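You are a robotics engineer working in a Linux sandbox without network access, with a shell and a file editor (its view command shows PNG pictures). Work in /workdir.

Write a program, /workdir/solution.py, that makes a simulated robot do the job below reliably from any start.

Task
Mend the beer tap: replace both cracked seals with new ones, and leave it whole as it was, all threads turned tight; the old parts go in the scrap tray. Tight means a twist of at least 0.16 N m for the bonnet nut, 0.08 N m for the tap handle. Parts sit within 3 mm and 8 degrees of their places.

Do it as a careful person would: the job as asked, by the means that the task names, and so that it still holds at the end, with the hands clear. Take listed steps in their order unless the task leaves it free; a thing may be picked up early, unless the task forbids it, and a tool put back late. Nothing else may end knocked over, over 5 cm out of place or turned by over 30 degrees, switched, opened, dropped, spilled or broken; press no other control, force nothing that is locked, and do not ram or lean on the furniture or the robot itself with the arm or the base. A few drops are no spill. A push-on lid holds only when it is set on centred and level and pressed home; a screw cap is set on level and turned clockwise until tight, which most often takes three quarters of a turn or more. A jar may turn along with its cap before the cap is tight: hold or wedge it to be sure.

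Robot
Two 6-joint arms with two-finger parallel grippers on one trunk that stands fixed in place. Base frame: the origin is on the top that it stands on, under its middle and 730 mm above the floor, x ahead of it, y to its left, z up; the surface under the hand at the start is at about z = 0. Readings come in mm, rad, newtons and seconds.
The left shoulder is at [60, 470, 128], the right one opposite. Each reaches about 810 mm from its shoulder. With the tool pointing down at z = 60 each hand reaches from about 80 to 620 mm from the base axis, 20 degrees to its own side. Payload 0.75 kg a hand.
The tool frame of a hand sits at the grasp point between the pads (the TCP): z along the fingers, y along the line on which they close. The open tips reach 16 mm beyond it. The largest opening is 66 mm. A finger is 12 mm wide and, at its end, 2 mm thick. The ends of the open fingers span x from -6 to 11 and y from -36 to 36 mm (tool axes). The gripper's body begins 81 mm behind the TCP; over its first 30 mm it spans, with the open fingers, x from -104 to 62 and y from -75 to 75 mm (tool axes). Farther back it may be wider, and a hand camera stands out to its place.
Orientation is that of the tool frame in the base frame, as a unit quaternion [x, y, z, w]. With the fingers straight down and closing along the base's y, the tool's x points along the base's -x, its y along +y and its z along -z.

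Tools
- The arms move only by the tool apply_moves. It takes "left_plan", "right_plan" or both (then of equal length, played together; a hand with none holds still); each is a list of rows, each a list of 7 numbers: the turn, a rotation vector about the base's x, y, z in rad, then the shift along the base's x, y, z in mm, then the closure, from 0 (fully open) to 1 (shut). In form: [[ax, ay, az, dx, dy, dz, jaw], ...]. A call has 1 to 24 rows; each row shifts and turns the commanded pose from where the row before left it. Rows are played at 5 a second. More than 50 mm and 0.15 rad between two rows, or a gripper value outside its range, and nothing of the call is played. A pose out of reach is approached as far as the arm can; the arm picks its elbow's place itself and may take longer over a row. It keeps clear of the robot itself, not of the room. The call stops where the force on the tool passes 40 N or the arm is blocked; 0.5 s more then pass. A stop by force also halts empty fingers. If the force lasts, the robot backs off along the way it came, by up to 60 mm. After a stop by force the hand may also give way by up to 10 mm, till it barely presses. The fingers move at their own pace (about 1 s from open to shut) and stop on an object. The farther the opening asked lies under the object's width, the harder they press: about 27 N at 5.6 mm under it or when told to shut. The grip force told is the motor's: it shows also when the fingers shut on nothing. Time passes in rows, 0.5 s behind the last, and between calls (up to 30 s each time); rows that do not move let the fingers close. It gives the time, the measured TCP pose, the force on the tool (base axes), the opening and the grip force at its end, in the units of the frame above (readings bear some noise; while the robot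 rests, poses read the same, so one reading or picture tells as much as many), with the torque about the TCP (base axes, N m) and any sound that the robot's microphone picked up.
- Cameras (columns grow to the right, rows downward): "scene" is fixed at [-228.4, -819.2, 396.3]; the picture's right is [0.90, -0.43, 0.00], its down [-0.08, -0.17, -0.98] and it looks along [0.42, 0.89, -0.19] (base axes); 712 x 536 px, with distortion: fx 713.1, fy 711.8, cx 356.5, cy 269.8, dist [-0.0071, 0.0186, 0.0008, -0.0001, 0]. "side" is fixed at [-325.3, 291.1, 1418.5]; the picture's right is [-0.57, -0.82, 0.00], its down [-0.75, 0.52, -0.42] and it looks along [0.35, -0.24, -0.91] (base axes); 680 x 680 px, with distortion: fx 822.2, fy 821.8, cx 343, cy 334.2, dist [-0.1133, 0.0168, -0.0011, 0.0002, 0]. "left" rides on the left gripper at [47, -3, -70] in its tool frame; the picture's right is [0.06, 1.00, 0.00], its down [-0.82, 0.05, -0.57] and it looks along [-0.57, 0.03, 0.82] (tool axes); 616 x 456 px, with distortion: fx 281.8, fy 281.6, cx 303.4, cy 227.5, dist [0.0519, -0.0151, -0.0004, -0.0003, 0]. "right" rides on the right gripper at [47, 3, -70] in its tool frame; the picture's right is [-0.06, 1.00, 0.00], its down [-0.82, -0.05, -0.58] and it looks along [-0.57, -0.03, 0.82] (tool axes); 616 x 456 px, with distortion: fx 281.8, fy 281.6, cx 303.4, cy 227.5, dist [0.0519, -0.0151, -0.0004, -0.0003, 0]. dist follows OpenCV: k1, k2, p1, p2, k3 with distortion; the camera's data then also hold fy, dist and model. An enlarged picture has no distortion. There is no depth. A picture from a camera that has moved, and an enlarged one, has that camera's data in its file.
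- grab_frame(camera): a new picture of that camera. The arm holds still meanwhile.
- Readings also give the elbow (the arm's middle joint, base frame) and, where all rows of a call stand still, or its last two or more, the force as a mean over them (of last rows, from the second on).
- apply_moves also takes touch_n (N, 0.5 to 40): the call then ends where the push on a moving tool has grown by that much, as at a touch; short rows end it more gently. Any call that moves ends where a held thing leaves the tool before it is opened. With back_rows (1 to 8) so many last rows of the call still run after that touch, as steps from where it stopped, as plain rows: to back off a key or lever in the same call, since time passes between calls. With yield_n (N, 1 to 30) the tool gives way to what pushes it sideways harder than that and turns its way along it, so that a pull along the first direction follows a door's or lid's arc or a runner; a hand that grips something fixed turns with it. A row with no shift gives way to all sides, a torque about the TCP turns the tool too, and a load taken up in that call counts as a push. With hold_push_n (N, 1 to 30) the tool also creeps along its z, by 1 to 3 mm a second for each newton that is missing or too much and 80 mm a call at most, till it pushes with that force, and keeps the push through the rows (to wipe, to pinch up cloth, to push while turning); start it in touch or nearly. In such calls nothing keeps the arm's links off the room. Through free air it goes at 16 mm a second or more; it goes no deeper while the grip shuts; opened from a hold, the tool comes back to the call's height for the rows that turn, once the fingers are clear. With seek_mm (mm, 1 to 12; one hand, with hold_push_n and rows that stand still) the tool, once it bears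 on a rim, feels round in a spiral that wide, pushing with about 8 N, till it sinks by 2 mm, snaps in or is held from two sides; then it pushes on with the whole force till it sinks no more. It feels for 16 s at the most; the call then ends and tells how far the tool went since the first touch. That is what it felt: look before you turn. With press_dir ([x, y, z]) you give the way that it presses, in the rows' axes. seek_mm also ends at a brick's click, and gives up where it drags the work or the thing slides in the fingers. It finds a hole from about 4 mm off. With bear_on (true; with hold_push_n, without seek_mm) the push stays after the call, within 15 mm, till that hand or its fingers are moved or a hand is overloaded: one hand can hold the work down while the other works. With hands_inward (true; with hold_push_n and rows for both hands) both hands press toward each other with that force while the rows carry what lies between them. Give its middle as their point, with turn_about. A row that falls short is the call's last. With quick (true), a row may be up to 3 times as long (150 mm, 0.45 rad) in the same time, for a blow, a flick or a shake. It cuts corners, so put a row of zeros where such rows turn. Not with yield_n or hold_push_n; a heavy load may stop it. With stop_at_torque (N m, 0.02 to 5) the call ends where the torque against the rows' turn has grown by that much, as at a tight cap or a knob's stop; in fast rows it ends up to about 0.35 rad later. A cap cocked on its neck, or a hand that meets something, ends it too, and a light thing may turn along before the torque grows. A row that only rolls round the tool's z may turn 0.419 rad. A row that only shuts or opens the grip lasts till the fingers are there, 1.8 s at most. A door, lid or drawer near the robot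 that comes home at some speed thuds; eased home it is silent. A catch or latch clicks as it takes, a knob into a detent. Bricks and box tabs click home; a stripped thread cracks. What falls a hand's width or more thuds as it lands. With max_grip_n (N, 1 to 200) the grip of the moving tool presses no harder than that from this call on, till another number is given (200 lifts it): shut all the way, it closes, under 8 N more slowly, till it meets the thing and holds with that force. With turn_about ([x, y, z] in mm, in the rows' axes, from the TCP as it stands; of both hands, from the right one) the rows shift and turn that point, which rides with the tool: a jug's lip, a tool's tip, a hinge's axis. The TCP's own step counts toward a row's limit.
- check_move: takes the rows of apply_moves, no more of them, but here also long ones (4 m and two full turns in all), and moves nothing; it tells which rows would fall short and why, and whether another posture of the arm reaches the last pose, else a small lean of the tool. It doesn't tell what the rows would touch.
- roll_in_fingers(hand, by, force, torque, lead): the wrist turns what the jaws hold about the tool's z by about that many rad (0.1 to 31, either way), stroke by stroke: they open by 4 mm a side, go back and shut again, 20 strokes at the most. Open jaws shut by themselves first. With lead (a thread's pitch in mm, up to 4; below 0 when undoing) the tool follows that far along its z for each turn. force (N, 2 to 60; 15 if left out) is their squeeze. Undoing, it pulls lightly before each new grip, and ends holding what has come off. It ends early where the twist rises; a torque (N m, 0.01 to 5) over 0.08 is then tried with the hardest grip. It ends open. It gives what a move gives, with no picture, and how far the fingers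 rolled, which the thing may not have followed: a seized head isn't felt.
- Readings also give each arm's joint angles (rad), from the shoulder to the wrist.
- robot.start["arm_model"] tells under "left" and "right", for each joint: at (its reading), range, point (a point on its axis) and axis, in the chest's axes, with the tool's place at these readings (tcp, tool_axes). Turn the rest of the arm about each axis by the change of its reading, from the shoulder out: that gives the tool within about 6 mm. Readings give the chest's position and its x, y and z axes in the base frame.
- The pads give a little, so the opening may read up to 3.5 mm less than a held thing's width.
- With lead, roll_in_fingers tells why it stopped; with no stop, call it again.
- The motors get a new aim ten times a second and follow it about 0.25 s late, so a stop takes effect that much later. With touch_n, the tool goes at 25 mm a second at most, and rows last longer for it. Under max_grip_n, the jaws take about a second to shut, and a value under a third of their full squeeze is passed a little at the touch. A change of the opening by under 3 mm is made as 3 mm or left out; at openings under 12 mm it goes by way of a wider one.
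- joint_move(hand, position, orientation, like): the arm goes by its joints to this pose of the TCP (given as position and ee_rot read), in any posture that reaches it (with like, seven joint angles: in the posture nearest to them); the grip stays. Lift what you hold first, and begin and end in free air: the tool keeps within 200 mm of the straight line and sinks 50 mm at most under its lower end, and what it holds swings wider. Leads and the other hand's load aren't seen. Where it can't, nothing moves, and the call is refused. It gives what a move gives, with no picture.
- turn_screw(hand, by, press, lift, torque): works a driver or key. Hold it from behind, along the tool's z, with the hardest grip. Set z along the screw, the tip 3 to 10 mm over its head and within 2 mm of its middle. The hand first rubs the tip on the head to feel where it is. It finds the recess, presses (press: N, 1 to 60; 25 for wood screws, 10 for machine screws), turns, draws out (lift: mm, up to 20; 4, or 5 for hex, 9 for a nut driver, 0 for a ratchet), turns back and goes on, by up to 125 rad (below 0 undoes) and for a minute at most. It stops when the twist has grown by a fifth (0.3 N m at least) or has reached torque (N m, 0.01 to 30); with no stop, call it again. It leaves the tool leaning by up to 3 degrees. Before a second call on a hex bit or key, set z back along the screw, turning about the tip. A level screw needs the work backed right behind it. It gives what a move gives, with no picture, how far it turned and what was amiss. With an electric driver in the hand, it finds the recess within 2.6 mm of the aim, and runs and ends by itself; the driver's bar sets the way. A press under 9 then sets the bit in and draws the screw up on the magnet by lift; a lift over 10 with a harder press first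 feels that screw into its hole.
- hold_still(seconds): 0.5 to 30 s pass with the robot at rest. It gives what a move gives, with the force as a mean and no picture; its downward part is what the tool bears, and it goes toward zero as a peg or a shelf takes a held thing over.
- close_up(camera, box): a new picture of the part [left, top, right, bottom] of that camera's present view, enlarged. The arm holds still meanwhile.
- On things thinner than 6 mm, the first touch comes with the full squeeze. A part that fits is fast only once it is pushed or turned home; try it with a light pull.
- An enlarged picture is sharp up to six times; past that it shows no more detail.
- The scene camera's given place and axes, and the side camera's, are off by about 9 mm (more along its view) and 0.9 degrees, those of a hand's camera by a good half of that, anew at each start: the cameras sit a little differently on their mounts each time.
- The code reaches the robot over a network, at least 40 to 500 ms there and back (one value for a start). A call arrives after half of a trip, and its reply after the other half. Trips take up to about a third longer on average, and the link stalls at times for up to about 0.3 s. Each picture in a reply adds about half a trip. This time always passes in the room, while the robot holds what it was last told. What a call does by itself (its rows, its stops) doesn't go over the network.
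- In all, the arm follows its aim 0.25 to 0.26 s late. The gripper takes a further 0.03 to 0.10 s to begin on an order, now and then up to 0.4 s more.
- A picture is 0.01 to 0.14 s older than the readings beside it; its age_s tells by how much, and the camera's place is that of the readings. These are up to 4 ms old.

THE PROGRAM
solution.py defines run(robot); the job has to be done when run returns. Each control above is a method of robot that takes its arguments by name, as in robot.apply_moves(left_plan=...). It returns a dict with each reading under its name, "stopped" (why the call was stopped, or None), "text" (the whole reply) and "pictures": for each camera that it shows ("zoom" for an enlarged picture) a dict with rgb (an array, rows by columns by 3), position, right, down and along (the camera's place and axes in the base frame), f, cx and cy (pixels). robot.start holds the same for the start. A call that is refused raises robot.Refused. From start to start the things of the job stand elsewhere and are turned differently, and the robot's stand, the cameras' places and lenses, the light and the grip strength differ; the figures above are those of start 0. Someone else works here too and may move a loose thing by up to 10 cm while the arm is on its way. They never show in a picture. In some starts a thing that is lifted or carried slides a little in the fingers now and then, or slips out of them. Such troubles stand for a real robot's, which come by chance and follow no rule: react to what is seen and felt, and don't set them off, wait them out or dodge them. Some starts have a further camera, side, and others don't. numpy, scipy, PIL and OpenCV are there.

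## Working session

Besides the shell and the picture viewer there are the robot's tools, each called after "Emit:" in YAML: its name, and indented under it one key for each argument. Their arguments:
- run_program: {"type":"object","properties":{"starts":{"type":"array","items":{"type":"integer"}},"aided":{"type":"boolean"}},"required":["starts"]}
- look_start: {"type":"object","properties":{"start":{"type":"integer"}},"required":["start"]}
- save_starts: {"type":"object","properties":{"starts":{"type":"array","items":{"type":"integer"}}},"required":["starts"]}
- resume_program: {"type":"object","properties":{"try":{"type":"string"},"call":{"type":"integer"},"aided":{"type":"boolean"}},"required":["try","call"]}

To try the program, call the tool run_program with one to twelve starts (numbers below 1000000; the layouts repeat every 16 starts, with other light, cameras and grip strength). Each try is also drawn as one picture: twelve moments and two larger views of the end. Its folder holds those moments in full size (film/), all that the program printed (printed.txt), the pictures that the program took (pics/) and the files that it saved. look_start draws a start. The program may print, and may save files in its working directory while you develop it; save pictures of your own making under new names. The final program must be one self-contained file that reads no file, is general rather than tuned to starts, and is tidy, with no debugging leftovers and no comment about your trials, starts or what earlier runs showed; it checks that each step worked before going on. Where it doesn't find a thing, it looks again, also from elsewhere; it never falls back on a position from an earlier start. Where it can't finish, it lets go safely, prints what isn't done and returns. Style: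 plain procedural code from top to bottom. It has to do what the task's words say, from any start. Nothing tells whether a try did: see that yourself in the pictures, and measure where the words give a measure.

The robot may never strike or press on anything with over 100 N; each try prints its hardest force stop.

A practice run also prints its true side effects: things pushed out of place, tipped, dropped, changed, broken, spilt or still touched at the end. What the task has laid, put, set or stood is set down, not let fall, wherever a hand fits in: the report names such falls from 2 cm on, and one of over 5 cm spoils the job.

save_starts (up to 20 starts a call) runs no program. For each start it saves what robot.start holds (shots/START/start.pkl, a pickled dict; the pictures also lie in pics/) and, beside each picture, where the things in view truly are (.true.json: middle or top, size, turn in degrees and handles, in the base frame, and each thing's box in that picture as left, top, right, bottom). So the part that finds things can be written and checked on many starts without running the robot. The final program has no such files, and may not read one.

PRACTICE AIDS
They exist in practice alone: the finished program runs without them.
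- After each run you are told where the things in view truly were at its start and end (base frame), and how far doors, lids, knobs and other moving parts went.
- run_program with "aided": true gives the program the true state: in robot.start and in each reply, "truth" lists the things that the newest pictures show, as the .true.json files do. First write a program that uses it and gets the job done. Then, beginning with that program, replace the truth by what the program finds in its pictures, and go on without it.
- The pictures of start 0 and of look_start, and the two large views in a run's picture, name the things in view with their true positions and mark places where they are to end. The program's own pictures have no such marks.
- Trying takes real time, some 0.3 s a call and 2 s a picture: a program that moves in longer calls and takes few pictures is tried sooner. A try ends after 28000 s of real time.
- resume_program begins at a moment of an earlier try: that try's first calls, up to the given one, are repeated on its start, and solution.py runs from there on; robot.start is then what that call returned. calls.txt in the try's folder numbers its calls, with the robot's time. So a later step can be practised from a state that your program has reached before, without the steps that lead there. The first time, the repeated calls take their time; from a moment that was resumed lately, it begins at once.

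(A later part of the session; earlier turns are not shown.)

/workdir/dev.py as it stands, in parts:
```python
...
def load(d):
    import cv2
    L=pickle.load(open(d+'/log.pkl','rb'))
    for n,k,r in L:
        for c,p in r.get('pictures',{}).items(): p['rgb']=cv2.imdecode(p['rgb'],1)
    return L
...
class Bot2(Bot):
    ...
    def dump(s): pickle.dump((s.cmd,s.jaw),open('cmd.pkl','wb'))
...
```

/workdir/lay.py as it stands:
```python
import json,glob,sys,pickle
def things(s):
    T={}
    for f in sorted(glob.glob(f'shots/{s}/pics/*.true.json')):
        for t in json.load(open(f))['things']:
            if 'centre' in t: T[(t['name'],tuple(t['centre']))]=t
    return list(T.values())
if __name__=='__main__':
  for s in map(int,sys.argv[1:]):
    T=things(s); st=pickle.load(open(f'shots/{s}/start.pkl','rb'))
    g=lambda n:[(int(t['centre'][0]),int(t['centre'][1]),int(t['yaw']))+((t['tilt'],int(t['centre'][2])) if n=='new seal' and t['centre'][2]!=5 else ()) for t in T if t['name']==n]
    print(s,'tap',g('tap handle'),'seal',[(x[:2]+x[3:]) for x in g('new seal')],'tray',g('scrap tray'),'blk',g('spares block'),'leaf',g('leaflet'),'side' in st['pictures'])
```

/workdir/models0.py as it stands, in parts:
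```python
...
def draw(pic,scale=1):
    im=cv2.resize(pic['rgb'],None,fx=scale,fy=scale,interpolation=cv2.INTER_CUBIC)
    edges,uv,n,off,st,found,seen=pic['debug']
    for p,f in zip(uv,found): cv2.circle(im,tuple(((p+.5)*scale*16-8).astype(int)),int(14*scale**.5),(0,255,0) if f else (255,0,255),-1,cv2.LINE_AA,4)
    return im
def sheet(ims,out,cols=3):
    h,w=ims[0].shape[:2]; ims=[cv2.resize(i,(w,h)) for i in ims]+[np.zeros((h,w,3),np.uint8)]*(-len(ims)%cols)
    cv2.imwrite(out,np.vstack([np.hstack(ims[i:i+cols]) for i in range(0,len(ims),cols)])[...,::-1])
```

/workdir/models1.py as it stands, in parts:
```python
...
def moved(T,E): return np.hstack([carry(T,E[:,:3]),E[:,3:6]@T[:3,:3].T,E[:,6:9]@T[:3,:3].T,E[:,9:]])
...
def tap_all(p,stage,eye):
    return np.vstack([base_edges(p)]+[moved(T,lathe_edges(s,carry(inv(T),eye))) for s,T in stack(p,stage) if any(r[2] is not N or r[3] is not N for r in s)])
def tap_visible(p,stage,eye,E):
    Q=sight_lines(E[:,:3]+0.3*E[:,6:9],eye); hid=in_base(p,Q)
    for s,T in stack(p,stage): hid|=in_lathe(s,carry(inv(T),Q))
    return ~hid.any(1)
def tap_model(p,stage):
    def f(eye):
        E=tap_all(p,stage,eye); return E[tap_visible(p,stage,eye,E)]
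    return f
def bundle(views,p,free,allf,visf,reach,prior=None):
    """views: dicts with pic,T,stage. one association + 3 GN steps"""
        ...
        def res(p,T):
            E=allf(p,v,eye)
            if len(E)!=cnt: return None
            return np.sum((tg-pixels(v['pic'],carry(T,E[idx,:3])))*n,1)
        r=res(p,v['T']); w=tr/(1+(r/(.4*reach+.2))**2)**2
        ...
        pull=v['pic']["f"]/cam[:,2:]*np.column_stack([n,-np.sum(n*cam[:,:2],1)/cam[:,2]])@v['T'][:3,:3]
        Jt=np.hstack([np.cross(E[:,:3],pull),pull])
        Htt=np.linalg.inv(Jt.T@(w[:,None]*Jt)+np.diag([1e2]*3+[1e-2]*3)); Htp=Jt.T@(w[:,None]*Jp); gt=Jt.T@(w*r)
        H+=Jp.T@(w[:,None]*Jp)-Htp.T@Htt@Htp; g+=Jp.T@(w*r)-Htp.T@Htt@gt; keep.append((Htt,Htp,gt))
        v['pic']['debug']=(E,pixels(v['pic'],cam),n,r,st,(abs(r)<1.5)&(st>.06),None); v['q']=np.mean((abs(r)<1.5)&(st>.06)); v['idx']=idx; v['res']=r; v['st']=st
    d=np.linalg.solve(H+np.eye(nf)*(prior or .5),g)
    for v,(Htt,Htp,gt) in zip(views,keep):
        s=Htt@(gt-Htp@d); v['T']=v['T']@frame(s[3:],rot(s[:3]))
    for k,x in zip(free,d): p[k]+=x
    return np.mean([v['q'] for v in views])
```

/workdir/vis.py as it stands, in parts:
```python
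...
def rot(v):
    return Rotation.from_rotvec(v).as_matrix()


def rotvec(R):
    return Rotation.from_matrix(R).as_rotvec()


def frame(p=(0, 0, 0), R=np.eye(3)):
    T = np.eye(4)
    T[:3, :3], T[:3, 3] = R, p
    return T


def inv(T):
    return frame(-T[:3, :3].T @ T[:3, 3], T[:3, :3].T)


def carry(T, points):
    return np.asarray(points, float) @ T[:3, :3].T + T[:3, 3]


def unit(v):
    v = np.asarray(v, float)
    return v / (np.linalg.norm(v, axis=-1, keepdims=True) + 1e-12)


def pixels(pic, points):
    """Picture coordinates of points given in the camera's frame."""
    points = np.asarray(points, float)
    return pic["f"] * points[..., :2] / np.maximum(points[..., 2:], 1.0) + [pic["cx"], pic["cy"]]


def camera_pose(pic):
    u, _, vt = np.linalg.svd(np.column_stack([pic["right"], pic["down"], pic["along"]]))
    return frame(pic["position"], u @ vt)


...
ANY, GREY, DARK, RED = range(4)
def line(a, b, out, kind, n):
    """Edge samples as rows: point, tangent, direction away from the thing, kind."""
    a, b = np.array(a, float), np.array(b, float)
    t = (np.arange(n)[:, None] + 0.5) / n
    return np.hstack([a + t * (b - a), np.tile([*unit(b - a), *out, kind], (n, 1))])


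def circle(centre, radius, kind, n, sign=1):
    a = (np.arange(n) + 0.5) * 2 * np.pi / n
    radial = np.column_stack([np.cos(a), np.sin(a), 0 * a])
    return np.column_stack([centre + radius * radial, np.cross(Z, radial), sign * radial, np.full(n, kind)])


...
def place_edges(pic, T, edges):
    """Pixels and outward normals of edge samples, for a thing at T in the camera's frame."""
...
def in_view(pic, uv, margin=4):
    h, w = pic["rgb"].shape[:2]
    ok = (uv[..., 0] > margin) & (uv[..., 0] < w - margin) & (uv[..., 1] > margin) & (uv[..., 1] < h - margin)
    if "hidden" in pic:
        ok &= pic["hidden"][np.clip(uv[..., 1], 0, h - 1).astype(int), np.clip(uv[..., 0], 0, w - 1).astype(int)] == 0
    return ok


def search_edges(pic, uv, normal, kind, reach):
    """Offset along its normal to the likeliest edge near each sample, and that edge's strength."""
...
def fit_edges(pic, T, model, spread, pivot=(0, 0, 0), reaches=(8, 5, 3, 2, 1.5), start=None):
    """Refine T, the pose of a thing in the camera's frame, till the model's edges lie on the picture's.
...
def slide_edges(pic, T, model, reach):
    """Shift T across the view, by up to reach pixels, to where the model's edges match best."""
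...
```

```bash
cd /workdir; cat > cal_tap2.py <<'E'
from models1 import *
import pickle,sys
p,V=pickle.load(open('tmp/V2.pkl','rb')); V=[v for v in V if v['q']>.8]
free=[k for k in p if k not in('nb','ntz','hfz','hz','hz2','hz3','kr','kl','xa','x2','x3')]
allf=lambda p,v,eye:tap_all(p,v['stage'],eye); visf=lambda p,v,eye,E:tap_visible(p,v['stage'],eye,E)
k=float(sys.argv[1])
for v in V: v['pic']['f']*=k
for reach in (2,2,1.5,1.5,1.5):
    q=bundle(V,p,free,allf,visf,reach,prior=.05)
r=np.concatenate([v['res'][v['st']>.06] for v in V]); print(k,round(q,4),np.mean(np.minimum(r*r,1)).round(4),{k:round(float(x),2) for k,x in p.items()})
for s in sorted({(v['s'],v['h']) for v in V}):
    r=np.concatenate([v['res'][v['st']>.06] for v in V if (v['s'],v['h'])==s]); print(s,np.mean(np.minimum(r*r,1)).round(3),end=' ')
print()
E
(python3 cal_tap2.py 1 & python3 cal_tap2.py 0.97; wait) ; python3 -c "
import dev
L=dev.load('runs/016_start14')
for n,k,r in L[:8]:
    for c,p in r.get('pictures',{}).items(): print(n,k if n=='close_up' else c,p['f'],p['cx'],p['cy'],p['rgb'].shape,p.get('dist'),list(p))
"; cat runs/016_start14/pics/003_zoom.json;  cat runs/016_start14/pics/000_right.json
```

```text
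0.97 0.4781 0.6011 {'px0': -37.09, 'px1': 87.77, 'py': 62.28, 'pz': 1.35, 'sx0': -22.99, 'sx1': 73.54, 'sy': 48.44, 'sz': 2.96, 'sr': 3.68, 'bx0': 56.58, 'bx1': 64.4, 'by': 29.5, 'bz': 82.26, 'nr': 19.33, 'nb': 83.0, 'nc': 117.51, 'ntz': 123.0, 'nt': 14.23, 'nh': 5.7, 'hf': 10.39, 'hb': 140.75, 'hfz': 152.0, 'hr0': 10.12, 'hr': 14.66, 'hz': 203.0, 'hr2': 14.68, 'hz2': 205.5, 'hr3': 13.72, 'hz3': 208.5, 'zb': 51.77, 'r1': 20.01, 'xa': 37.0, 'r2': 12.52, 'x2': 20.0, 'x3': 14.0, 'r3': 15.16, 'x4': -26.35, 'x5': -38.86, 'r5': 5.9, 'kr': 13.5, 'kl': 12.5}
(1, 'left') 0.552 (1, 'right') 0.646 (10, 'left') 0.62 (12, 'left') 0.666 (12, 'right') 0.547 (14, 'left') 0.52 (14, 'r005') 0.592 (14, 'r010') 0.698 (14, 'right') 0.662 (16, 'left') 0.545 (16, 'right') 0.662 (25, 'left') 0.562 (25, 'right') 0.64 
1.0 0.9255 0.1822 {'px0': -36.08, 'px1': 86.1, 'py': 60.49, 'pz': 4.07, 'sx0': -22.28, 'sx1': 72.59, 'sy': 47.42, 'sz': 5.47, 'sr': 3.84, 'bx0': 56.45, 'bx1': 63.83, 'by': 29.38, 'bz': 82.01, 'nr': 19.07, 'nb': 83.0, 'nc': 117.84, 'ntz': 123.0, 'nt': 13.98, 'nh': 5.7, 'hf': 10.57, 'hb': 140.37, 'hfz': 152.0, 'hr0': 9.97, 'hr': 14.49, 'hz': 203.0, 'hr2': 14.31, 'hz2': 205.5, 'hr3': 13.67, 'hz3': 208.5, 'zb': 52.5, 'r1': 19.89, 'xa': 37.0, 'r2': 12.49, 'x2': 20.0, 'x3': 14.0, 'r3': 15.08, 'x4': -26.09, 'x5': -38.84, 'r5': 5.86, 'kr': 13.5, 'kl': 12.5}
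(1, 'left') 0.189 (1, 'right') 0.224 (10, 'left') 0.195 (12, 'left') 0.161 (12, 'right') 0.155 (14, 'left') 0.163 (14, 'r005') 0.195 (14, 'r010') 0.137 (14, 'right') 0.148 (16, 'left') 0.173 (16, 'right') 0.177 (25, 'left') 0.232 (25, 'right') 0.179 
start scene 677.6 356.5 269.8 (536, 712, 3) [-0.01  0.02  0.   -0.    0.  ] ['position', 'right', 'down', 'along', 'f', 'cx', 'cy', 'fy', 'dist', 'model', 'age_s', 'rgb']
start right 281.8 303.4 227.5 (456, 616, 3) [ 0.05 -0.02 -0.   -0.    0.  ] ['position', 'right', 'down', 'along', 'f', 'cx', 'cy', 'fy', 'dist', 'model', 'age_s', 'rgb']
start left 281.8 303.4 227.5 (456, 616, 3) [ 0.05 -0.02 -0.   -0.    0.  ] ['position', 'right', 'down', 'along', 'f', 'cx', 'cy', 'fy', 'dist', 'model', 'age_s', 'rgb']
start side 598.1 343.0 334.2 (680, 680, 3) [-0.11  0.02 -0.    0.    0.  ] ['position', 'right', 'down', 'along', 'f', 'cx', 'cy', 'fy', 'dist', 'model', 'age_s', 'rgb']
close_up {'camera': 'right', 'box': [0, 0, 616, 456]} 288.8 306.1 227.0 (456, 616, 3) None ['position', 'right', 'down', 'along', 'f', 'cx', 'cy', 'age_s', 'rgb']
close_up {'camera': 'right', 'box': [0, 0, 616, 456]} 288.8 306.1 227.0 (456, 616, 3) None ['position', 'right', 'down', 'along', 'f', 'cx', 'cy', 'age_s', 'rgb']
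close_up {'camera': 'right', 'box': [110, 90, 510, 386]} 439.1 298.0 211.7 (456, 616, 3) None ['position', 'right', 'down', 'along', 'f', 'cx', 'cy', 'age_s', 'rgb']
{"position": [242.5, -199.2, 386.8], "right": [0.0583, 0.9983, -0.0101], "down": [0.8216, -0.0422, 0.5685], "along": [0.567, -0.0415, -0.8226], "f": 281.8, "cx": 303.4, "cy": 227.5, "fy": 281.6, "dist": [0.0519, -0.0151, -0.0004, -0.0003, 0], "model": "radial", "age_s": 0.034}cat: runs/016_start14/pics/003_zoom.json: No such file or directory
```

```bash
cd /workdir; python3 - <<'E'
s=open('models1.py').read()
s=s.replace("return np.sum((tg-pixels(v['pic'],carry(T,E[idx,:3])))*n,1)","return np.sum((tg-pixels(dict(v['pic'],f=v['pic'].setdefault('f0',v['pic']['f'])*(1+p.get(v.get('kk'),0)/100)),carry(T,E[idx,:3])))*n,1)")
s=s.replace("    for k,x in zip(free,d): p[k]+=x\n","    for k,x in zip(free,d): p[k]+=x\n    for v in views: v['pic']['f']=v['pic']['f0']*(1+p.get(v.get('kk'),0)/100)\n")
open('models1.py','w').write(s)
E
cat > cal_tap2.py <<'E'
from models1 import *
import pickle,sys
p,V=pickle.load(open('tmp/V2.pkl','rb')); V=[v for v in V if v['q']>.8]
for v in V: v['kk']='k' if sys.argv[1]=='1' else f"k{v['s']}{v['h'][0]}"; p[v['kk']]=0
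free=[k for k in p if k not in('nb','ntz','hfz','hz','hz2','hz3','kr','kl','xa','x2','x3')]
allf=lambda p,v,eye:tap_all(p,v['stage'],eye); visf=lambda p,v,eye,E:tap_visible(p,v['stage'],eye,E)
for reach in (2,2,1.5,1.5,1.5,1.5,1.5):
    q=bundle(V,p,free,allf,visf,reach,prior=.05)
r=np.concatenate([v['res'][v['st']>.06] for v in V]); print(round(q,4),np.mean(np.minimum(r*r,1)).round(4),{k:round(float(x),2) for k,x in p.items()})
E
(python3 cal_tap2.py 1 & python3 cal_tap2.py 2; wait)
```

```text
0.925 0.1819 {'px0': -36.02, 'px1': 85.99, 'py': 60.4, 'pz': 3.96, 'sx0': -22.23, 'sx1': 72.48, 'sy': 47.34, 'sz': 5.44, 'sr': 3.84, 'bx0': 56.39, 'bx1': 63.77, 'by': 29.34, 'bz': 81.9, 'nr': 19.05, 'nb': 83.0, 'nc': 117.83, 'ntz': 123.0, 'nt': 13.96, 'nh': 5.69, 'hf': 10.56, 'hb': 140.38, 'hfz': 152.0, 'hr0': 9.96, 'hr': 14.47, 'hz': 203.0, 'hr2': 14.3, 'hz2': 205.5, 'hr3': 13.73, 'hz3': 208.5, 'zb': 52.49, 'r1': 19.86, 'xa': 37.0, 'r2': 12.47, 'x2': 20.0, 'x3': 14.0, 'r3': 15.05, 'x4': -26.06, 'x5': -38.81, 'r5': 5.82, 'kr': 13.5, 'kl': 12.5, 'k': 0.46}
0.924 0.1776 {'px0': -36.09, 'px1': 86.12, 'py': 60.5, 'pz': 4.1, 'sx0': -22.27, 'sx1': 72.61, 'sy': 47.43, 'sz': 5.53, 'sr': 3.85, 'bx0': 56.54, 'bx1': 63.94, 'by': 29.44, 'bz': 81.93, 'nr': 19.11, 'nb': 83.0, 'nc': 117.84, 'ntz': 123.0, 'nt': 14.01, 'nh': 5.71, 'hf': 10.59, 'hb': 140.41, 'hfz': 152.0, 'hr0': 10.0, 'hr': 14.52, 'hz': 203.0, 'hr2': 14.38, 'hz2': 205.5, 'hr3': 13.9, 'hz3': 208.5, 'zb': 52.48, 'r1': 19.91, 'xa': 37.0, 'r2': 12.5, 'x2': 20.0, 'x3': 14.0, 'r3': 15.09, 'x4': -26.14, 'x5': -38.85, 'r5': 5.86, 'kr': 13.5, 'kl': 12.5, 'k1r': -0.76, 'k1l': 0.72, 'k16r': 0.67, 'k16l': 0.62, 'k12r': 0.87, 'k12l': 0.39, 'k10l': 1.07, 'k14r': 0.01, 'k14l': 0.86, 'k25r': 0.66, 'k25l': 1.88}
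```

```bash
cd /workdir; cat > cal_tap3.py <<'E'
from models1 import *
import pickle,sys
from lay import things
p,V=pickle.load(open('tmp/V2.pkl','rb')); V=[v for v in V if v['q']>.8]
S=[]
for s in range(32):
    pic=pickle.load(open(f'shots/{s}/start.pkl','rb'))['pictures']['scene']; tap=[t for t in things(s%16) if t['name']=='tap handle'][0]['centre']
    W=frame([*tap[:2],0]); m=tap_model(p,'handle')
    T=slide_edges(pic,inv(camera_pose(pic))@W,m,25)
    u,v=pixels(pic,carry(T,[20,0,100])); k=2; x0,y0=int(u-154),int(v-114)
    A=np.array([[k,0,-k*x0],[0,k,-k*y0]],float)
    pic=dict(pic,rgb=cv2.warpAffine(pic['rgb'],A,(616,456),flags=cv2.INTER_CUBIC),f=pic['f']*k,cx=(pic['cx']-x0)*k,cy=(pic['cy']-y0)*k); pic.pop('channels')
    T,q,n=fit_edges(pic,T,m,[.02]*3+[30]*3,pivot=(0,0,100),reaches=(8,5,3,2,2))
    if q>.5: S.append(dict(pic=pic,T=T,stage='handle',s=s,q=q))
print(len(S),[round(v['q'],2) for v in S])
S.sort(key=lambda v:-v['q'])
sheet([draw(v['pic']) for v in S[:6]],'tmp/m.png',3)
for v in S: v['pic'].pop('channels')
pickle.dump(S,open('tmp/S.pkl','wb'))
E
python3 cal_tap3.py
```

```text
32 [np.float64(0.77), np.float64(0.86), np.float64(0.77), np.float64(0.9), np.float64(0.89), np.float64(0.85), np.float64(0.85), np.float64(0.9), np.float64(0.92), np.float64(0.85), np.float64(0.81), np.float64(0.84), np.float64(0.87), np.float64(0.81), np.float64(0.77), np.float64(0.81), np.float64(0.89), np.float64(0.83), np.float64(0.88), np.float64(0.89), np.float64(0.91), np.float64(0.69), np.float64(0.86), np.float64(0.89), np.float64(0.85), np.float64(0.82), np.float64(0.8), np.float64(0.84), np.float64(0.91), np.float64(0.82), np.float64(0.87), np.float64(0.85)]
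```

View /workdir/tmp/m.png

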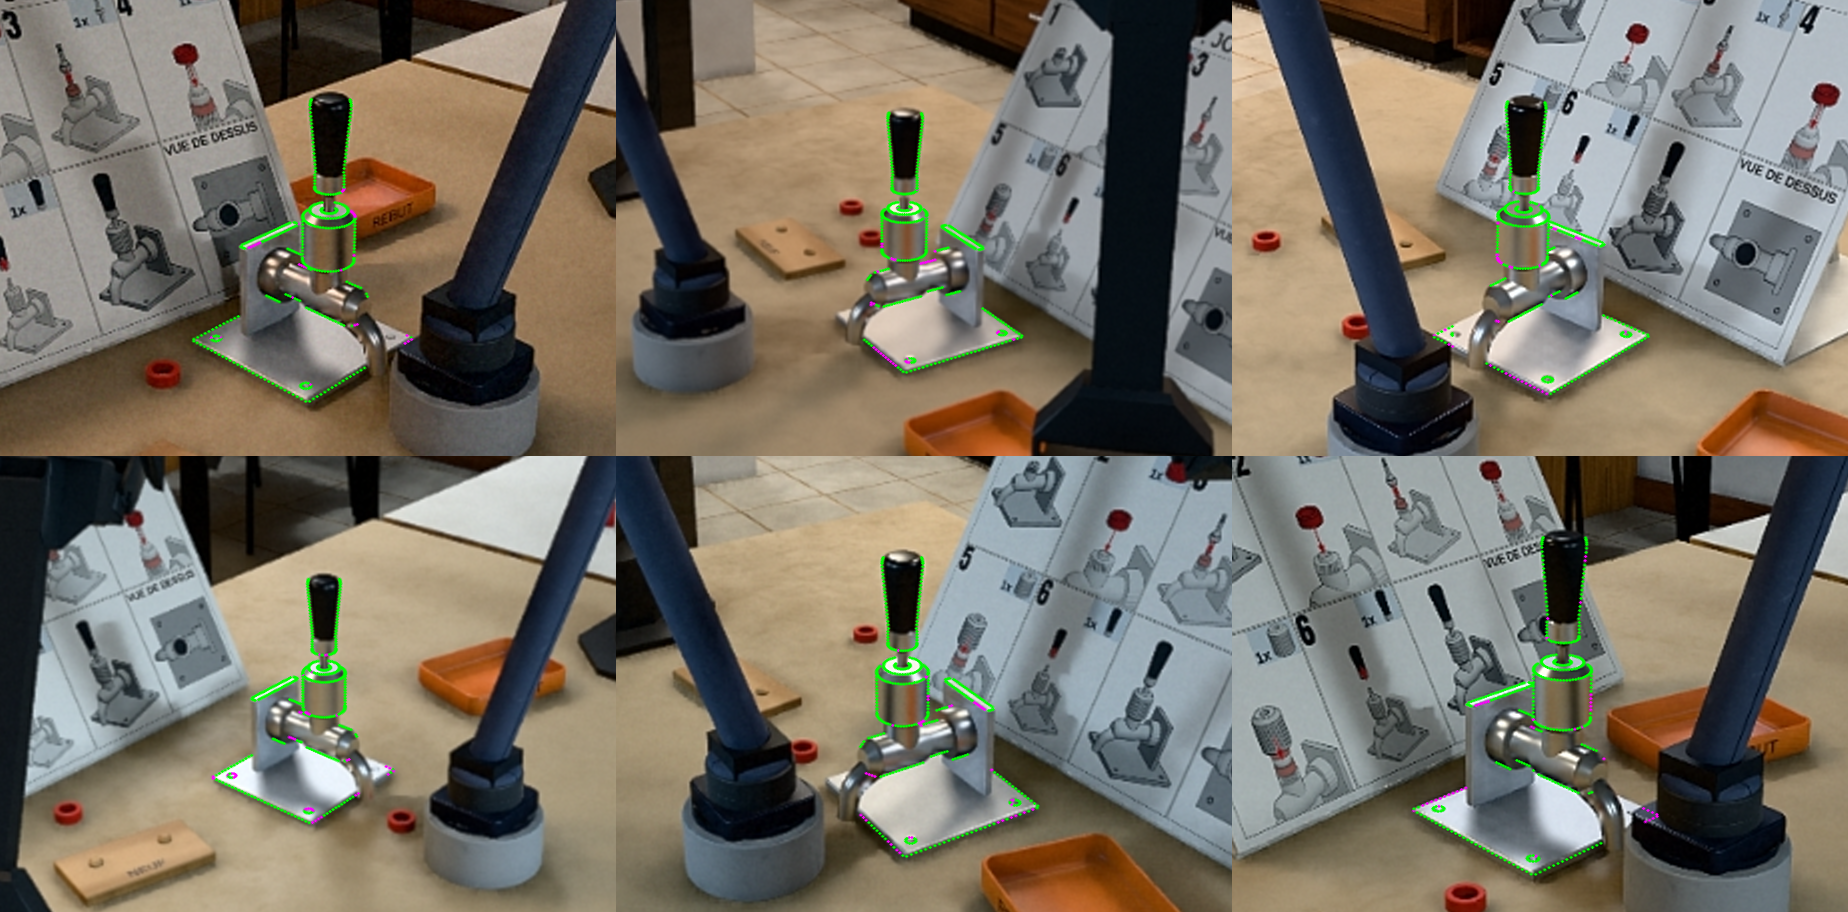

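```bash
cd /workdir; cat > cal_tap4.py <<'E'
from models1 import *
import pickle,sys
from lay import things
p,V=pickle.load(open('tmp/V2.pkl','rb')); V=[v for v in V if v['q']>.85 and v['h'][1] in 'ie'][::2]+[v for v in V if v['h'][1]=='0' and v['q']>.8]+[v for v in pickle.load(open('tmp/S.pkl','rb')) if v['q']>.8]
p.update(sc=1.2,tz=-3.7,so=12.5,si=8.2,sh=10)
def seal(p): return [(p['so'],0.5,RED,RED),(p['so'],p['sh']-.5,N,N),(p['si'],p['sh'],N,N),(p['si'],0,N,N)]
for v in V:
    T=things(v['s']%16); tap=np.array([t for t in T if t['name']=='tap handle'][0]['centre'])
    v['seals']=[(np.array(t['centre'])-tap)[:2] for t in T if t['name']=='new seal' and t['centre'][2]==5]
def seal_e(p,v,eye):
    out=[np.zeros((0,10))]
    for c in v['seals']:
        T=frame([*(c*(1+p['sc']/100)),p['tz']]); e=carry(inv(T),eye); d=unit(e*[1,1,0])
        a=circle(Z*.5,p['so'],RED,40); b=circle(Z*(p['sh']-.5),p['so'],RED,40)
        a=a[a[:,6:9]@unit((eye-[*c,0])*[1,1,0])>.25]; b=b[b[:,6:9]@unit((eye-[*c,0])*[1,1,0])<-.1]
        out+=[moved(T,a),moved(T,b)]
    return np.vstack(out)
free=[k for k in p if k not in('nb','ntz','hfz','hz','hz2','hz3','kr','kl','xa','x2','x3','si')]
allf=lambda p,v,eye:np.vstack([tap_all(p,v['stage'],eye),seal_e(p,v,eye)]); visf=lambda p,v,eye,E:tap_visible(p,v['stage'],eye,E)
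for reach in (4,3,2,2,1.5,1.5):
    q=bundle(V,p,free,allf,visf,reach,prior=.05)
r=np.concatenate([v['res'][v['st']>.06] for v in V]); print(round(q,4),np.mean(np.minimum(r*r,1)).round(4),{k:round(float(x),2) for k,x in p.items()})
E
python3 cal_tap4.py; python3 -c "
import dev
for d in ('011','013'):
  L=dev.load(f'runs/{d}_start14'); 
  for n,k,r in (L[0],L[-1]):
    print([(t['name'],t['centre'],t['size'],t['foot_top_z']) for t in r.get('truth',[]) if 'foot_top_z' in t and ('tap' in t['name'] or 'nut' in t['name'] or 'crack' in t['name'])])
"
```

```text
0.8973 0.2568 {'px0': -36.1, 'px1': 86.49, 'py': 60.71, 'pz': 3.92, 'sx0': -22.31, 'sx1': 72.86, 'sy': 47.58, 'sz': 5.48, 'sr': 3.88, 'bx0': 56.74, 'bx1': 64.06, 'by': 29.57, 'bz': 82.22, 'nr': 19.16, 'nb': 83.0, 'nc': 117.91, 'ntz': 123.0, 'nt': 14.04, 'nh': 5.7, 'hf': 10.6, 'hb': 140.44, 'hfz': 152.0, 'hr0': 9.97, 'hr': 14.51, 'hz': 203.0, 'hr2': 14.39, 'hz2': 205.5, 'hr3': 13.97, 'hz3': 208.5, 'zb': 52.47, 'r1': 20.03, 'xa': 37.0, 'r2': 12.57, 'x2': 20.0, 'x3': 14.0, 'r3': 15.1, 'x4': -26.22, 'x5': -38.85, 'r5': 5.9, 'kr': 13.5, 'kl': 12.5, 'sc': 1.47, 'tz': -1.56, 'so': 12.69, 'si': 8.2, 'sh': 7.77}
[('tap lever', [175.0, -50.0, 109.0], [23.0, 23.0, 77.0], [71.0, 148.0]), ('bonnet nut', [175.0, -49.0, 120.0], [38.0, 38.0, 40.0], [98.0, 142.0]), ('tap handle', [106.0, -167.0, 35.0], [29.0, 29.0, 70.0], [0.0, 70.0]), ('cracked seal', [175.0, -50.0, 93.0], [25.0, 25.0, 10.0], [88.0, 98.0])]
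[('tap lever', [175.0, -50.0, 109.0], [23.0, 23.0, 77.0], [71.0, 148.0]), ('bonnet nut', [180.0, -154.0, 20.0], [38.0, 38.0, 40.0], [0.0, 40.0]), ('tap handle', [106.0, -167.0, 35.0], [29.0, 29.0, 70.0], [0.0, 70.0]), ('cracked seal', [175.0, -50.0, 93.0], [25.0, 25.0, 10.0], [88.0, 98.0]), ('cracked seal', [175.0, -50.0, 113.0], [25.0, 25.0, 10.0], [108.0, 118.0])]
[('tap lever', [175.0, -51.0, 145.0], [23.0, 23.0, 77.0], [106.0, 184.0]), ('bonnet nut', [180.0, -154.0, 20.0], [38.0, 38.0, 40.0], [0.0, 40.0]), ('tap handle', [106.0, -167.0, 35.0], [29.0, 29.0, 70.0], [0.0, 70.0]), ('cracked seal', [175.0, -50.0, 93.0], [25.0, 25.0, 10.0], [88.0, 98.0]), ('cracked seal', [193.0, -286.0, 9.0], [25.0, 25.0, 10.0], [4.0, 14.0])]
[('tap lever', [179.0, -157.0, 52.0], [23.0, 23.0, 77.0], [13.0, 90.0]), ('bonnet nut', [178.0, -157.0, 20.0], [38.0, 38.0, 40.0], [0.0, 40.0]), ('tap handle', [106.0, -167.0, 35.0], [29.0, 29.0, 70.0], [0.0, 70.0]), ('cracked seal', [174.0, -50.0, 93.0], [25.0, 25.0, 10.0], [88.0, 98.0]), ('cracked seal', [190.0, -281.0, 9.0], [25.0, 25.0, 10.0], [4.0, 14.0])]
```

```bash
cd /workdir; python3 - <<'E'
import re
s=open('models1.py').read()
a=s.index('P=dict'); b=s.index('def nut')
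s=s[:a]+"""P=dict(px0=-35.5,px1=85.2,py=59.8,pz=6.2,sx0=-22,sx1=71.8,sy=46.9,sz=7.7,sr=3.8,bx0=55.9,bx1=63.1,by=29.1,bz=83.3,
  nr=18.88,nb=84.1,nc=118.5,ntz=123.5,nt=13.84,nh=5.62, hf=10.45,hb=140.7,hfz=152.1,hr0=9.83,hr=14.3,hz=202.4,hr2=14.2,hz2=204.8,hr3=13.6,hz3=207.8,
  zb=54,r1=19.75,xa=37,r2=12.4,x2=20,x3=14,r3=14.9,x4=-25.8,x5=-34,r5=8.9)
"""+s[b:]
open('models1.py','w').write(s)
E
cat > cal_he.py <<'E'
from models1 import *
import pickle
from scipy.optimize import least_squares
np.set_printoptions(precision=2,suppress=True,linewidth=160)
_,V=pickle.load(open('tmp/V2.pkl','rb')); V=[v for v in V if v['q']>.8]
for v in V:
    T=v['T']@frame([0,0,-2.4]); T[:3,3]*=.9855
    v['T'],v['q'],n=fit_edges(v['pic'],T,tap_model(P,v['stage']),[.06]*3+[15]*3,pivot=(0,0,100),reaches=(3,2,1.5,1.5)); v['pic'].pop('channels')
pickle.dump(V,open('tmp/V3.pkl','wb'))
pts=np.array([[-35,-60,6],[-35,60,6],[85,60,6],[85,-60,6],[0,0,120],[0,0,200],[60,30,83],[60,-30,83]])
def se(x): return frame(x[3:],rot(x[:3]))
out={}
for key in sorted({(v['s'],v['h']) for v in V}):
    G=[v for v in V if (v['s'],v['h'])==key]
    if len(G)<5: continue
    M0=inv(G[0]['read'])@camera_pose(G[0]['pic']); c=G[0]['read'][:3,3]
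    def poses(x): return frame(M0[:3,3]+x[3:6],rot(x[:3])@M0[:3,:3]), frame(c)@se(x[6:])@frame(-c)
    def res(x):
        M,E=poses(x)
        return np.r_[np.concatenate([(pixels(v['pic'],carry(inv(E@v['read']@M)@v['W'],pts))-pixels(v['pic'],carry(v['T'],pts))).ravel() for v in G]),x[2]*1e3,x[5]*10]
    r=least_squares(res,np.zeros(12),loss='soft_l1'); M,E=poses(r.x)
    D=[inv(E@v['read'])@v['W']@inv(v['T'])@inv(M) for v in G]
    print(key,len(G),'M',np.degrees(r.x[:3]),r.x[3:6],'E',np.degrees(r.x[6:9]),r.x[9:],'rms px %.2f'%r.fun.std(),'dev',np.std([d[:3,3] for d in D],0),np.degrees(np.std([rotvec(d[:3,:3]) for d in D],0)))
    out[key]=M
pickle.dump(out,open('tmp/M.pkl','wb'))
E
python3 cal_he.py
```

```text
(1, 'left') 8 M [-0.15  0.76  0.  ] [ 6.02 -4.24  0.  ] E [-0.98 -0.11  1.41] [-4.31 -4.59  4.25] rms px 0.31 dev [0.12 0.09 0.12] [0.05 0.03 0.06]
(1, 'right') 8 M [-0.6  -0.39 -0.  ] [ 0.59 -2.3  -0.  ] E [-1.66 -0.93 -0.6 ] [ 4.65 -4.01  1.87] rms px 0.33 dev [0.08 0.1  0.22] [0.06 0.06 0.02]
(10, 'left') 8 M [-0.2  -0.65  0.  ] [ 2.66 -2.54 -0.  ] E [-1.2   0.73 -3.26] [-1.63 -0.2   6.46] rms px 0.36 dev [0.1  0.09 0.2 ] [0.05 0.04 0.06]
(12, 'left') 8 M [ 0.31  0.36 -0.  ] [ 0.35 -0.8  -0.  ] E [ 0.41 -1.16  0.33] [ 2.32 -0.08 -4.58] rms px 0.37 dev [0.1  0.1  0.17] [0.05 0.03 0.04]
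(12, 'right') 7 M [-0.24 -0.23 -0.  ] [-0.42 -2.73  0.  ] E [1.26 1.51 4.86] [-3.34  2.19 -5.48] rms px 0.33 dev [0.24 0.12 0.26] [0.05 0.06 0.09]
(14, 'left') 7 M [ 0.11 -0.24  0.  ] [7.22 0.02 0.  ] E [-0.47  3.09  1.11] [-2.9   2.27 -7.26] rms px 0.34 dev [0.24 0.12 0.1 ] [0.04 0.05 0.05]
(14, 'r005') 11 M [-1.24 -0.57 -0.15] [-1.56 -5.03  0.02] E [0.94 0.64 0.88] [-5.67  1.24  1.29] rms px 3.63 dev [2.32 0.8  0.85] [0.26 0.64 0.48]
(14, 'right') 8 M [-0.11 -0.22  0.  ] [-4.66  1.26 -0.  ] E [1.32 1.73 1.52] [-3.45 -0.74  1.45] rms px 0.39 dev [0.06 0.15 0.07] [0.03 0.04 0.07]
(16, 'left') 8 M [0.3  0.46 0.  ] [4.38 4.09 0.  ] E [-1.25  1.19 -1.18] [-5.02 -5.1  -3.85] rms px 0.37 dev [0.15 0.08 0.13] [0.06 0.04 0.08]
(16, 'right') 8 M [-0.17  0.25 -0.  ] [ 3.2 -4.7 -0. ] E [-0.13 -0.18  3.79] [ 1.26 -0.51  6.61] rms px 0.40 dev [0.13 0.09 0.15] [0.05 0.05 0.06]
(25, 'left') 7 M [ 0.2   0.05 -0.  ] [ 0.66 -4.18 -0.  ] E [ 1.7  -0.39  0.07] [ 3.97  5.28 -7.1 ] rms px 0.42 dev [0.15 0.15 0.28] [0.06 0.06 0.07]
```

```bash
cd /workdir; cat > cal_fing.py <<'E'
from models1 import *
import dev,pickle
from scipy.optimize import least_squares
np.set_printoptions(precision=2,suppress=True,linewidth=160)
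Ms=pickle.load(open('tmp/M.pkl','rb')); Ms.pop((14,'r005'))
F=dict(xa=5,ya=0,xb=-5,yb=0,zb=16,xo=5,yo=2,xu=8,yu=14,xl=-6,yl=0,xm=-5,ym=0)
def finger_edges(f,g):
    E=[]
    for s in(-1,1):
        S=np.array([1,s,1]); q=lambda x,y,z:np.array([x,y+g/2,z])*S
        A=q(f['xa'],f['ya'],16);B=q(f['xb'],f['yb'],f['zb']);O=q(f['xo'],f['yo'],16);U=q(f['xu'],f['yu'],-14);B2=q(f['xm'],f['ym'],16);Lw=q(f['xl'],f['yl'],-24)
        E+=[line(A+.1*(B-A),B+.1*(A-B),Z,DARK,14),line(O+.05*(U-O),U,X,DARK,30),line(B2+.05*(Lw-B2),Lw,-s*Y,DARK,30)]
    return np.vstack(E)
V=[]
for s in (1,16,12,10,14,25):
    L=dev.load(f'runs/016_start{s}')
    for n,k,r in L:
        if n in('apply_moves','start'): last=r
        if n=='close_up' and k['box']==[110,90,510,386] and (s,k['camera']) in Ms:
            V.append(dict(pic=r['pictures']['zoom'],key=(s,k['camera']),gap=last[k['camera']+'_finger_gap']))
keys=sorted(Ms); names=list(F)
x=np.r_[[F[k] for k in names],np.zeros(6*len(keys))]
def unpack(x):
    f=dict(zip(names,x)); D=x[len(names):].reshape(-1,6)
    return f,{k:frame([0,0,d[5]],rot([0,0,d[2]]))@frame(Ms[k][:3,3]+[d[3],d[4],0],rot([d[0],d[1],0])@Ms[k][:3,:3]) for k,d in zip(keys,D)},D
if __name__=='__main__':
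  for reach in (25,16,10,6,4,3,2,2,1.5):
    f,M,D=unpack(x); A=[]
    for v in V:
        E=finger_edges(f,v['gap']); uv,n=place_edges(v['pic'],inv(M[v['key']]),E); off,st=search_edges(v['pic'],uv,n,E[:,9],reach)
        tr=np.clip((st-.03)/.12,0,1)*in_view(v['pic'],uv); A.append((uv+off[:,None]*n,n,tr)); v['pic']['debug']=(E,uv,n,off,st,(abs(off)<1)&(st>.06),None)
    def res(x):
        f,M,D=unpack(x)
        return np.concatenate([np.sum((tg-pixels(v['pic'],carry(inv(M[v['key']]),finger_edges(f,v['gap'])[:,:3])))*n,1)*tr/(.3*reach+.2) for v,(tg,n,tr) in zip(V,A)]+[(D*[1500,1500,30,10,10,.1]).ravel(),[D[:,5].mean()*3],(x[:len(names)]-list(F.values()))*.05])
    r=least_squares(res,x,loss='cauchy',max_nfev=4,x_scale='jac'); x=r.x
    print(reach,np.mean([v['pic']['debug'][5].mean() for v in V]).round(3))
  f,M,D=unpack(x); print({k:round(float(a),2) for k,a in f.items()}); print(D*[57,57,57,1,1,1])
  pickle.dump((f,M),open('tmp/F.pkl','wb'))
  sheet([draw(v['pic']) for v in V[:4]+V[8:10]],'tmp/m.png',3)
E
time python3 cal_fing.py
```

```text
25 0.083
16 0.172
10 0.334
6 0.499
4 0.5
3 0.5
2 0.501
2 0.501
1.5 0.501
{'xa': 0.56, 'ya': -0.13, 'xb': -5.8, 'yb': 0.14, 'zb': 14.41, 'xo': 7.24, 'yo': 2.18, 'xu': 12.46, 'yu': 15.83, 'xl': -14.99, 'yl': 3.1, 'xm': -3.89, 'ym': 0.73}
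[[ 0.03 -0.08 -0.19 -0.44 -0.12 -5.89]
 [ 0.03  0.03 -1.29  0.01 -0.06 -2.72]
 [ 0.    0.05  0.88 -0.4  -0.01 -5.07]
 [-0.   -0.02 -0.25 -0.17 -0.01  3.52]
 [-0.03 -0.01  0.62 -0.33  0.17  3.82]
 [-0.   -0.27 -0.06  0.02  0.01  7.07]
 [-0.02 -0.04 -0.19 -0.23  0.06 -0.42]
 [ 0.   -0.04  0.66 -0.35 -0.09  1.56]
 [-0.01 -0.03  0.48 -0.4   0.04 -7.47]
 [ 0.02 -0.27  0.04 -0.07 -0.15  6.66]]
real	0m8.278s
user	0m9.620s
sys	0m0.248s
```

View /workdir/tmp/m.png

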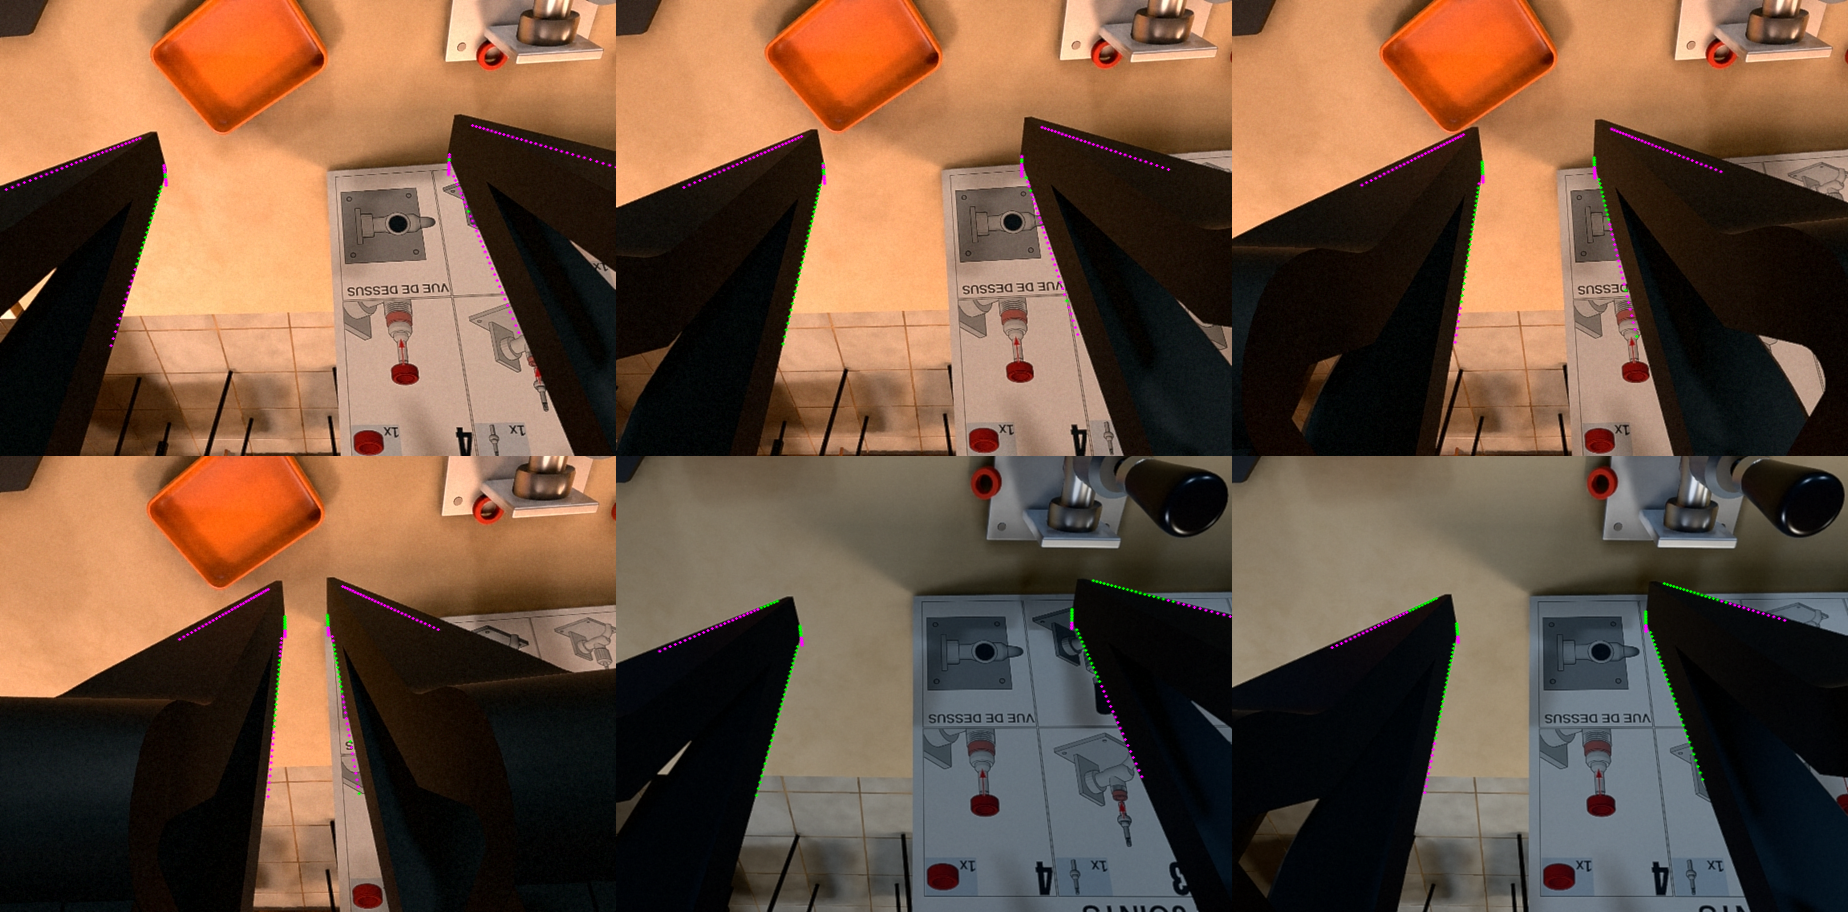

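```bash
cd /workdir; python3 - <<'E'
s=open('cal_fing.py').read()
a=s.index('F=dict'); b=s.index('V=[]')
s=s[:a]+"""F=dict(ya=0,yb=0,zb=16,xo=5,yo=2,xu=11,yu=14,xl=-12,yl=0,xm=-5,ym=0)
def finger_edges(f,g):
    E=[]
    for s in(-1,1):
        S=np.array([1,s,1]); q=lambda x,y,z:np.array([x,y+g/2,z])*S
        A=q(5,f['ya'],16);B=q(-4,f['yb'],f['zb']);O=q(f['xo'],f['yo'],16);U=q(f['xu'],f['yu'],-14);B2=q(f['xm'],f['ym'],16);Lw=q(f['xl'],f['yl'],-14)
        E+=[line(A+.1*(B-A),B+.1*(A-B),Z,DARK,14),line(O+.05*(U-O),U,X,DARK,30),line(B2+.05*(Lw-B2),Lw,-s*Y,DARK,30)]
    return np.vstack(E)
"""+s[b:]
s=s.replace("    r=least_squares(res,x,loss='cauchy',max_nfev=4,x_scale='jac'); x=r.x\n","""    for it in range(3):
        r=res(x); J=np.array([(res(x+1e-4*e)-r)/1e-4 for e in np.eye(len(x))]).T; w=1/(1+r*r); w[len(V)*148:]=1
        x=x-np.linalg.solve(J.T@(w[:,None]*J),J.T@(w*r))
""").replace("(25,16,10,6,4,3,2,2,1.5)","(25,20,16,10,8,6,4,3,2,2,1.5)")
open('cal_fing.py','w').write(s)
E
time python3 cal_fing.py
```

```text
25 0.077
20 0.803
16 0.944
10 0.952
8 0.956
6 0.958
4 0.959
3 0.959
2 0.959
2 0.959
1.5 0.959
{'ya': -0.07, 'yb': -0.02, 'zb': 15.7, 'xo': 7.86, 'yo': 1.66, 'xu': 13.8, 'yu': 14.9, 'xl': -12.82, 'yl': 2.96, 'xm': -1.96, 'ym': -0.07}
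[[ 0.03 -0.03 -0.39 -0.16 -0.14 -5.99]
 [ 0.01 -0.02 -0.24 -0.21 -0.01 -3.8 ]
 [ 0.02 -0.    0.36 -0.11 -0.04 -5.12]
 [-0.01  0.02 -0.28  0.11  0.    4.14]
 [-0.02  0.    0.51  0.05  0.15  4.17]
 [ 0.02  0.03 -0.26  0.16  0.03  6.27]
 [-0.01 -0.   -0.1   0.13  0.07  0.29]
 [ 0.01 -0.    0.5  -0.   -0.04  1.22]
 [-0.01 -0.01  0.26 -0.04  0.02 -7.28]
 [-0.    0.01 -0.19  0.07 -0.11  5.99]]
real	0m15.757s
user	0m19.182s
sys	0m0.180s
```

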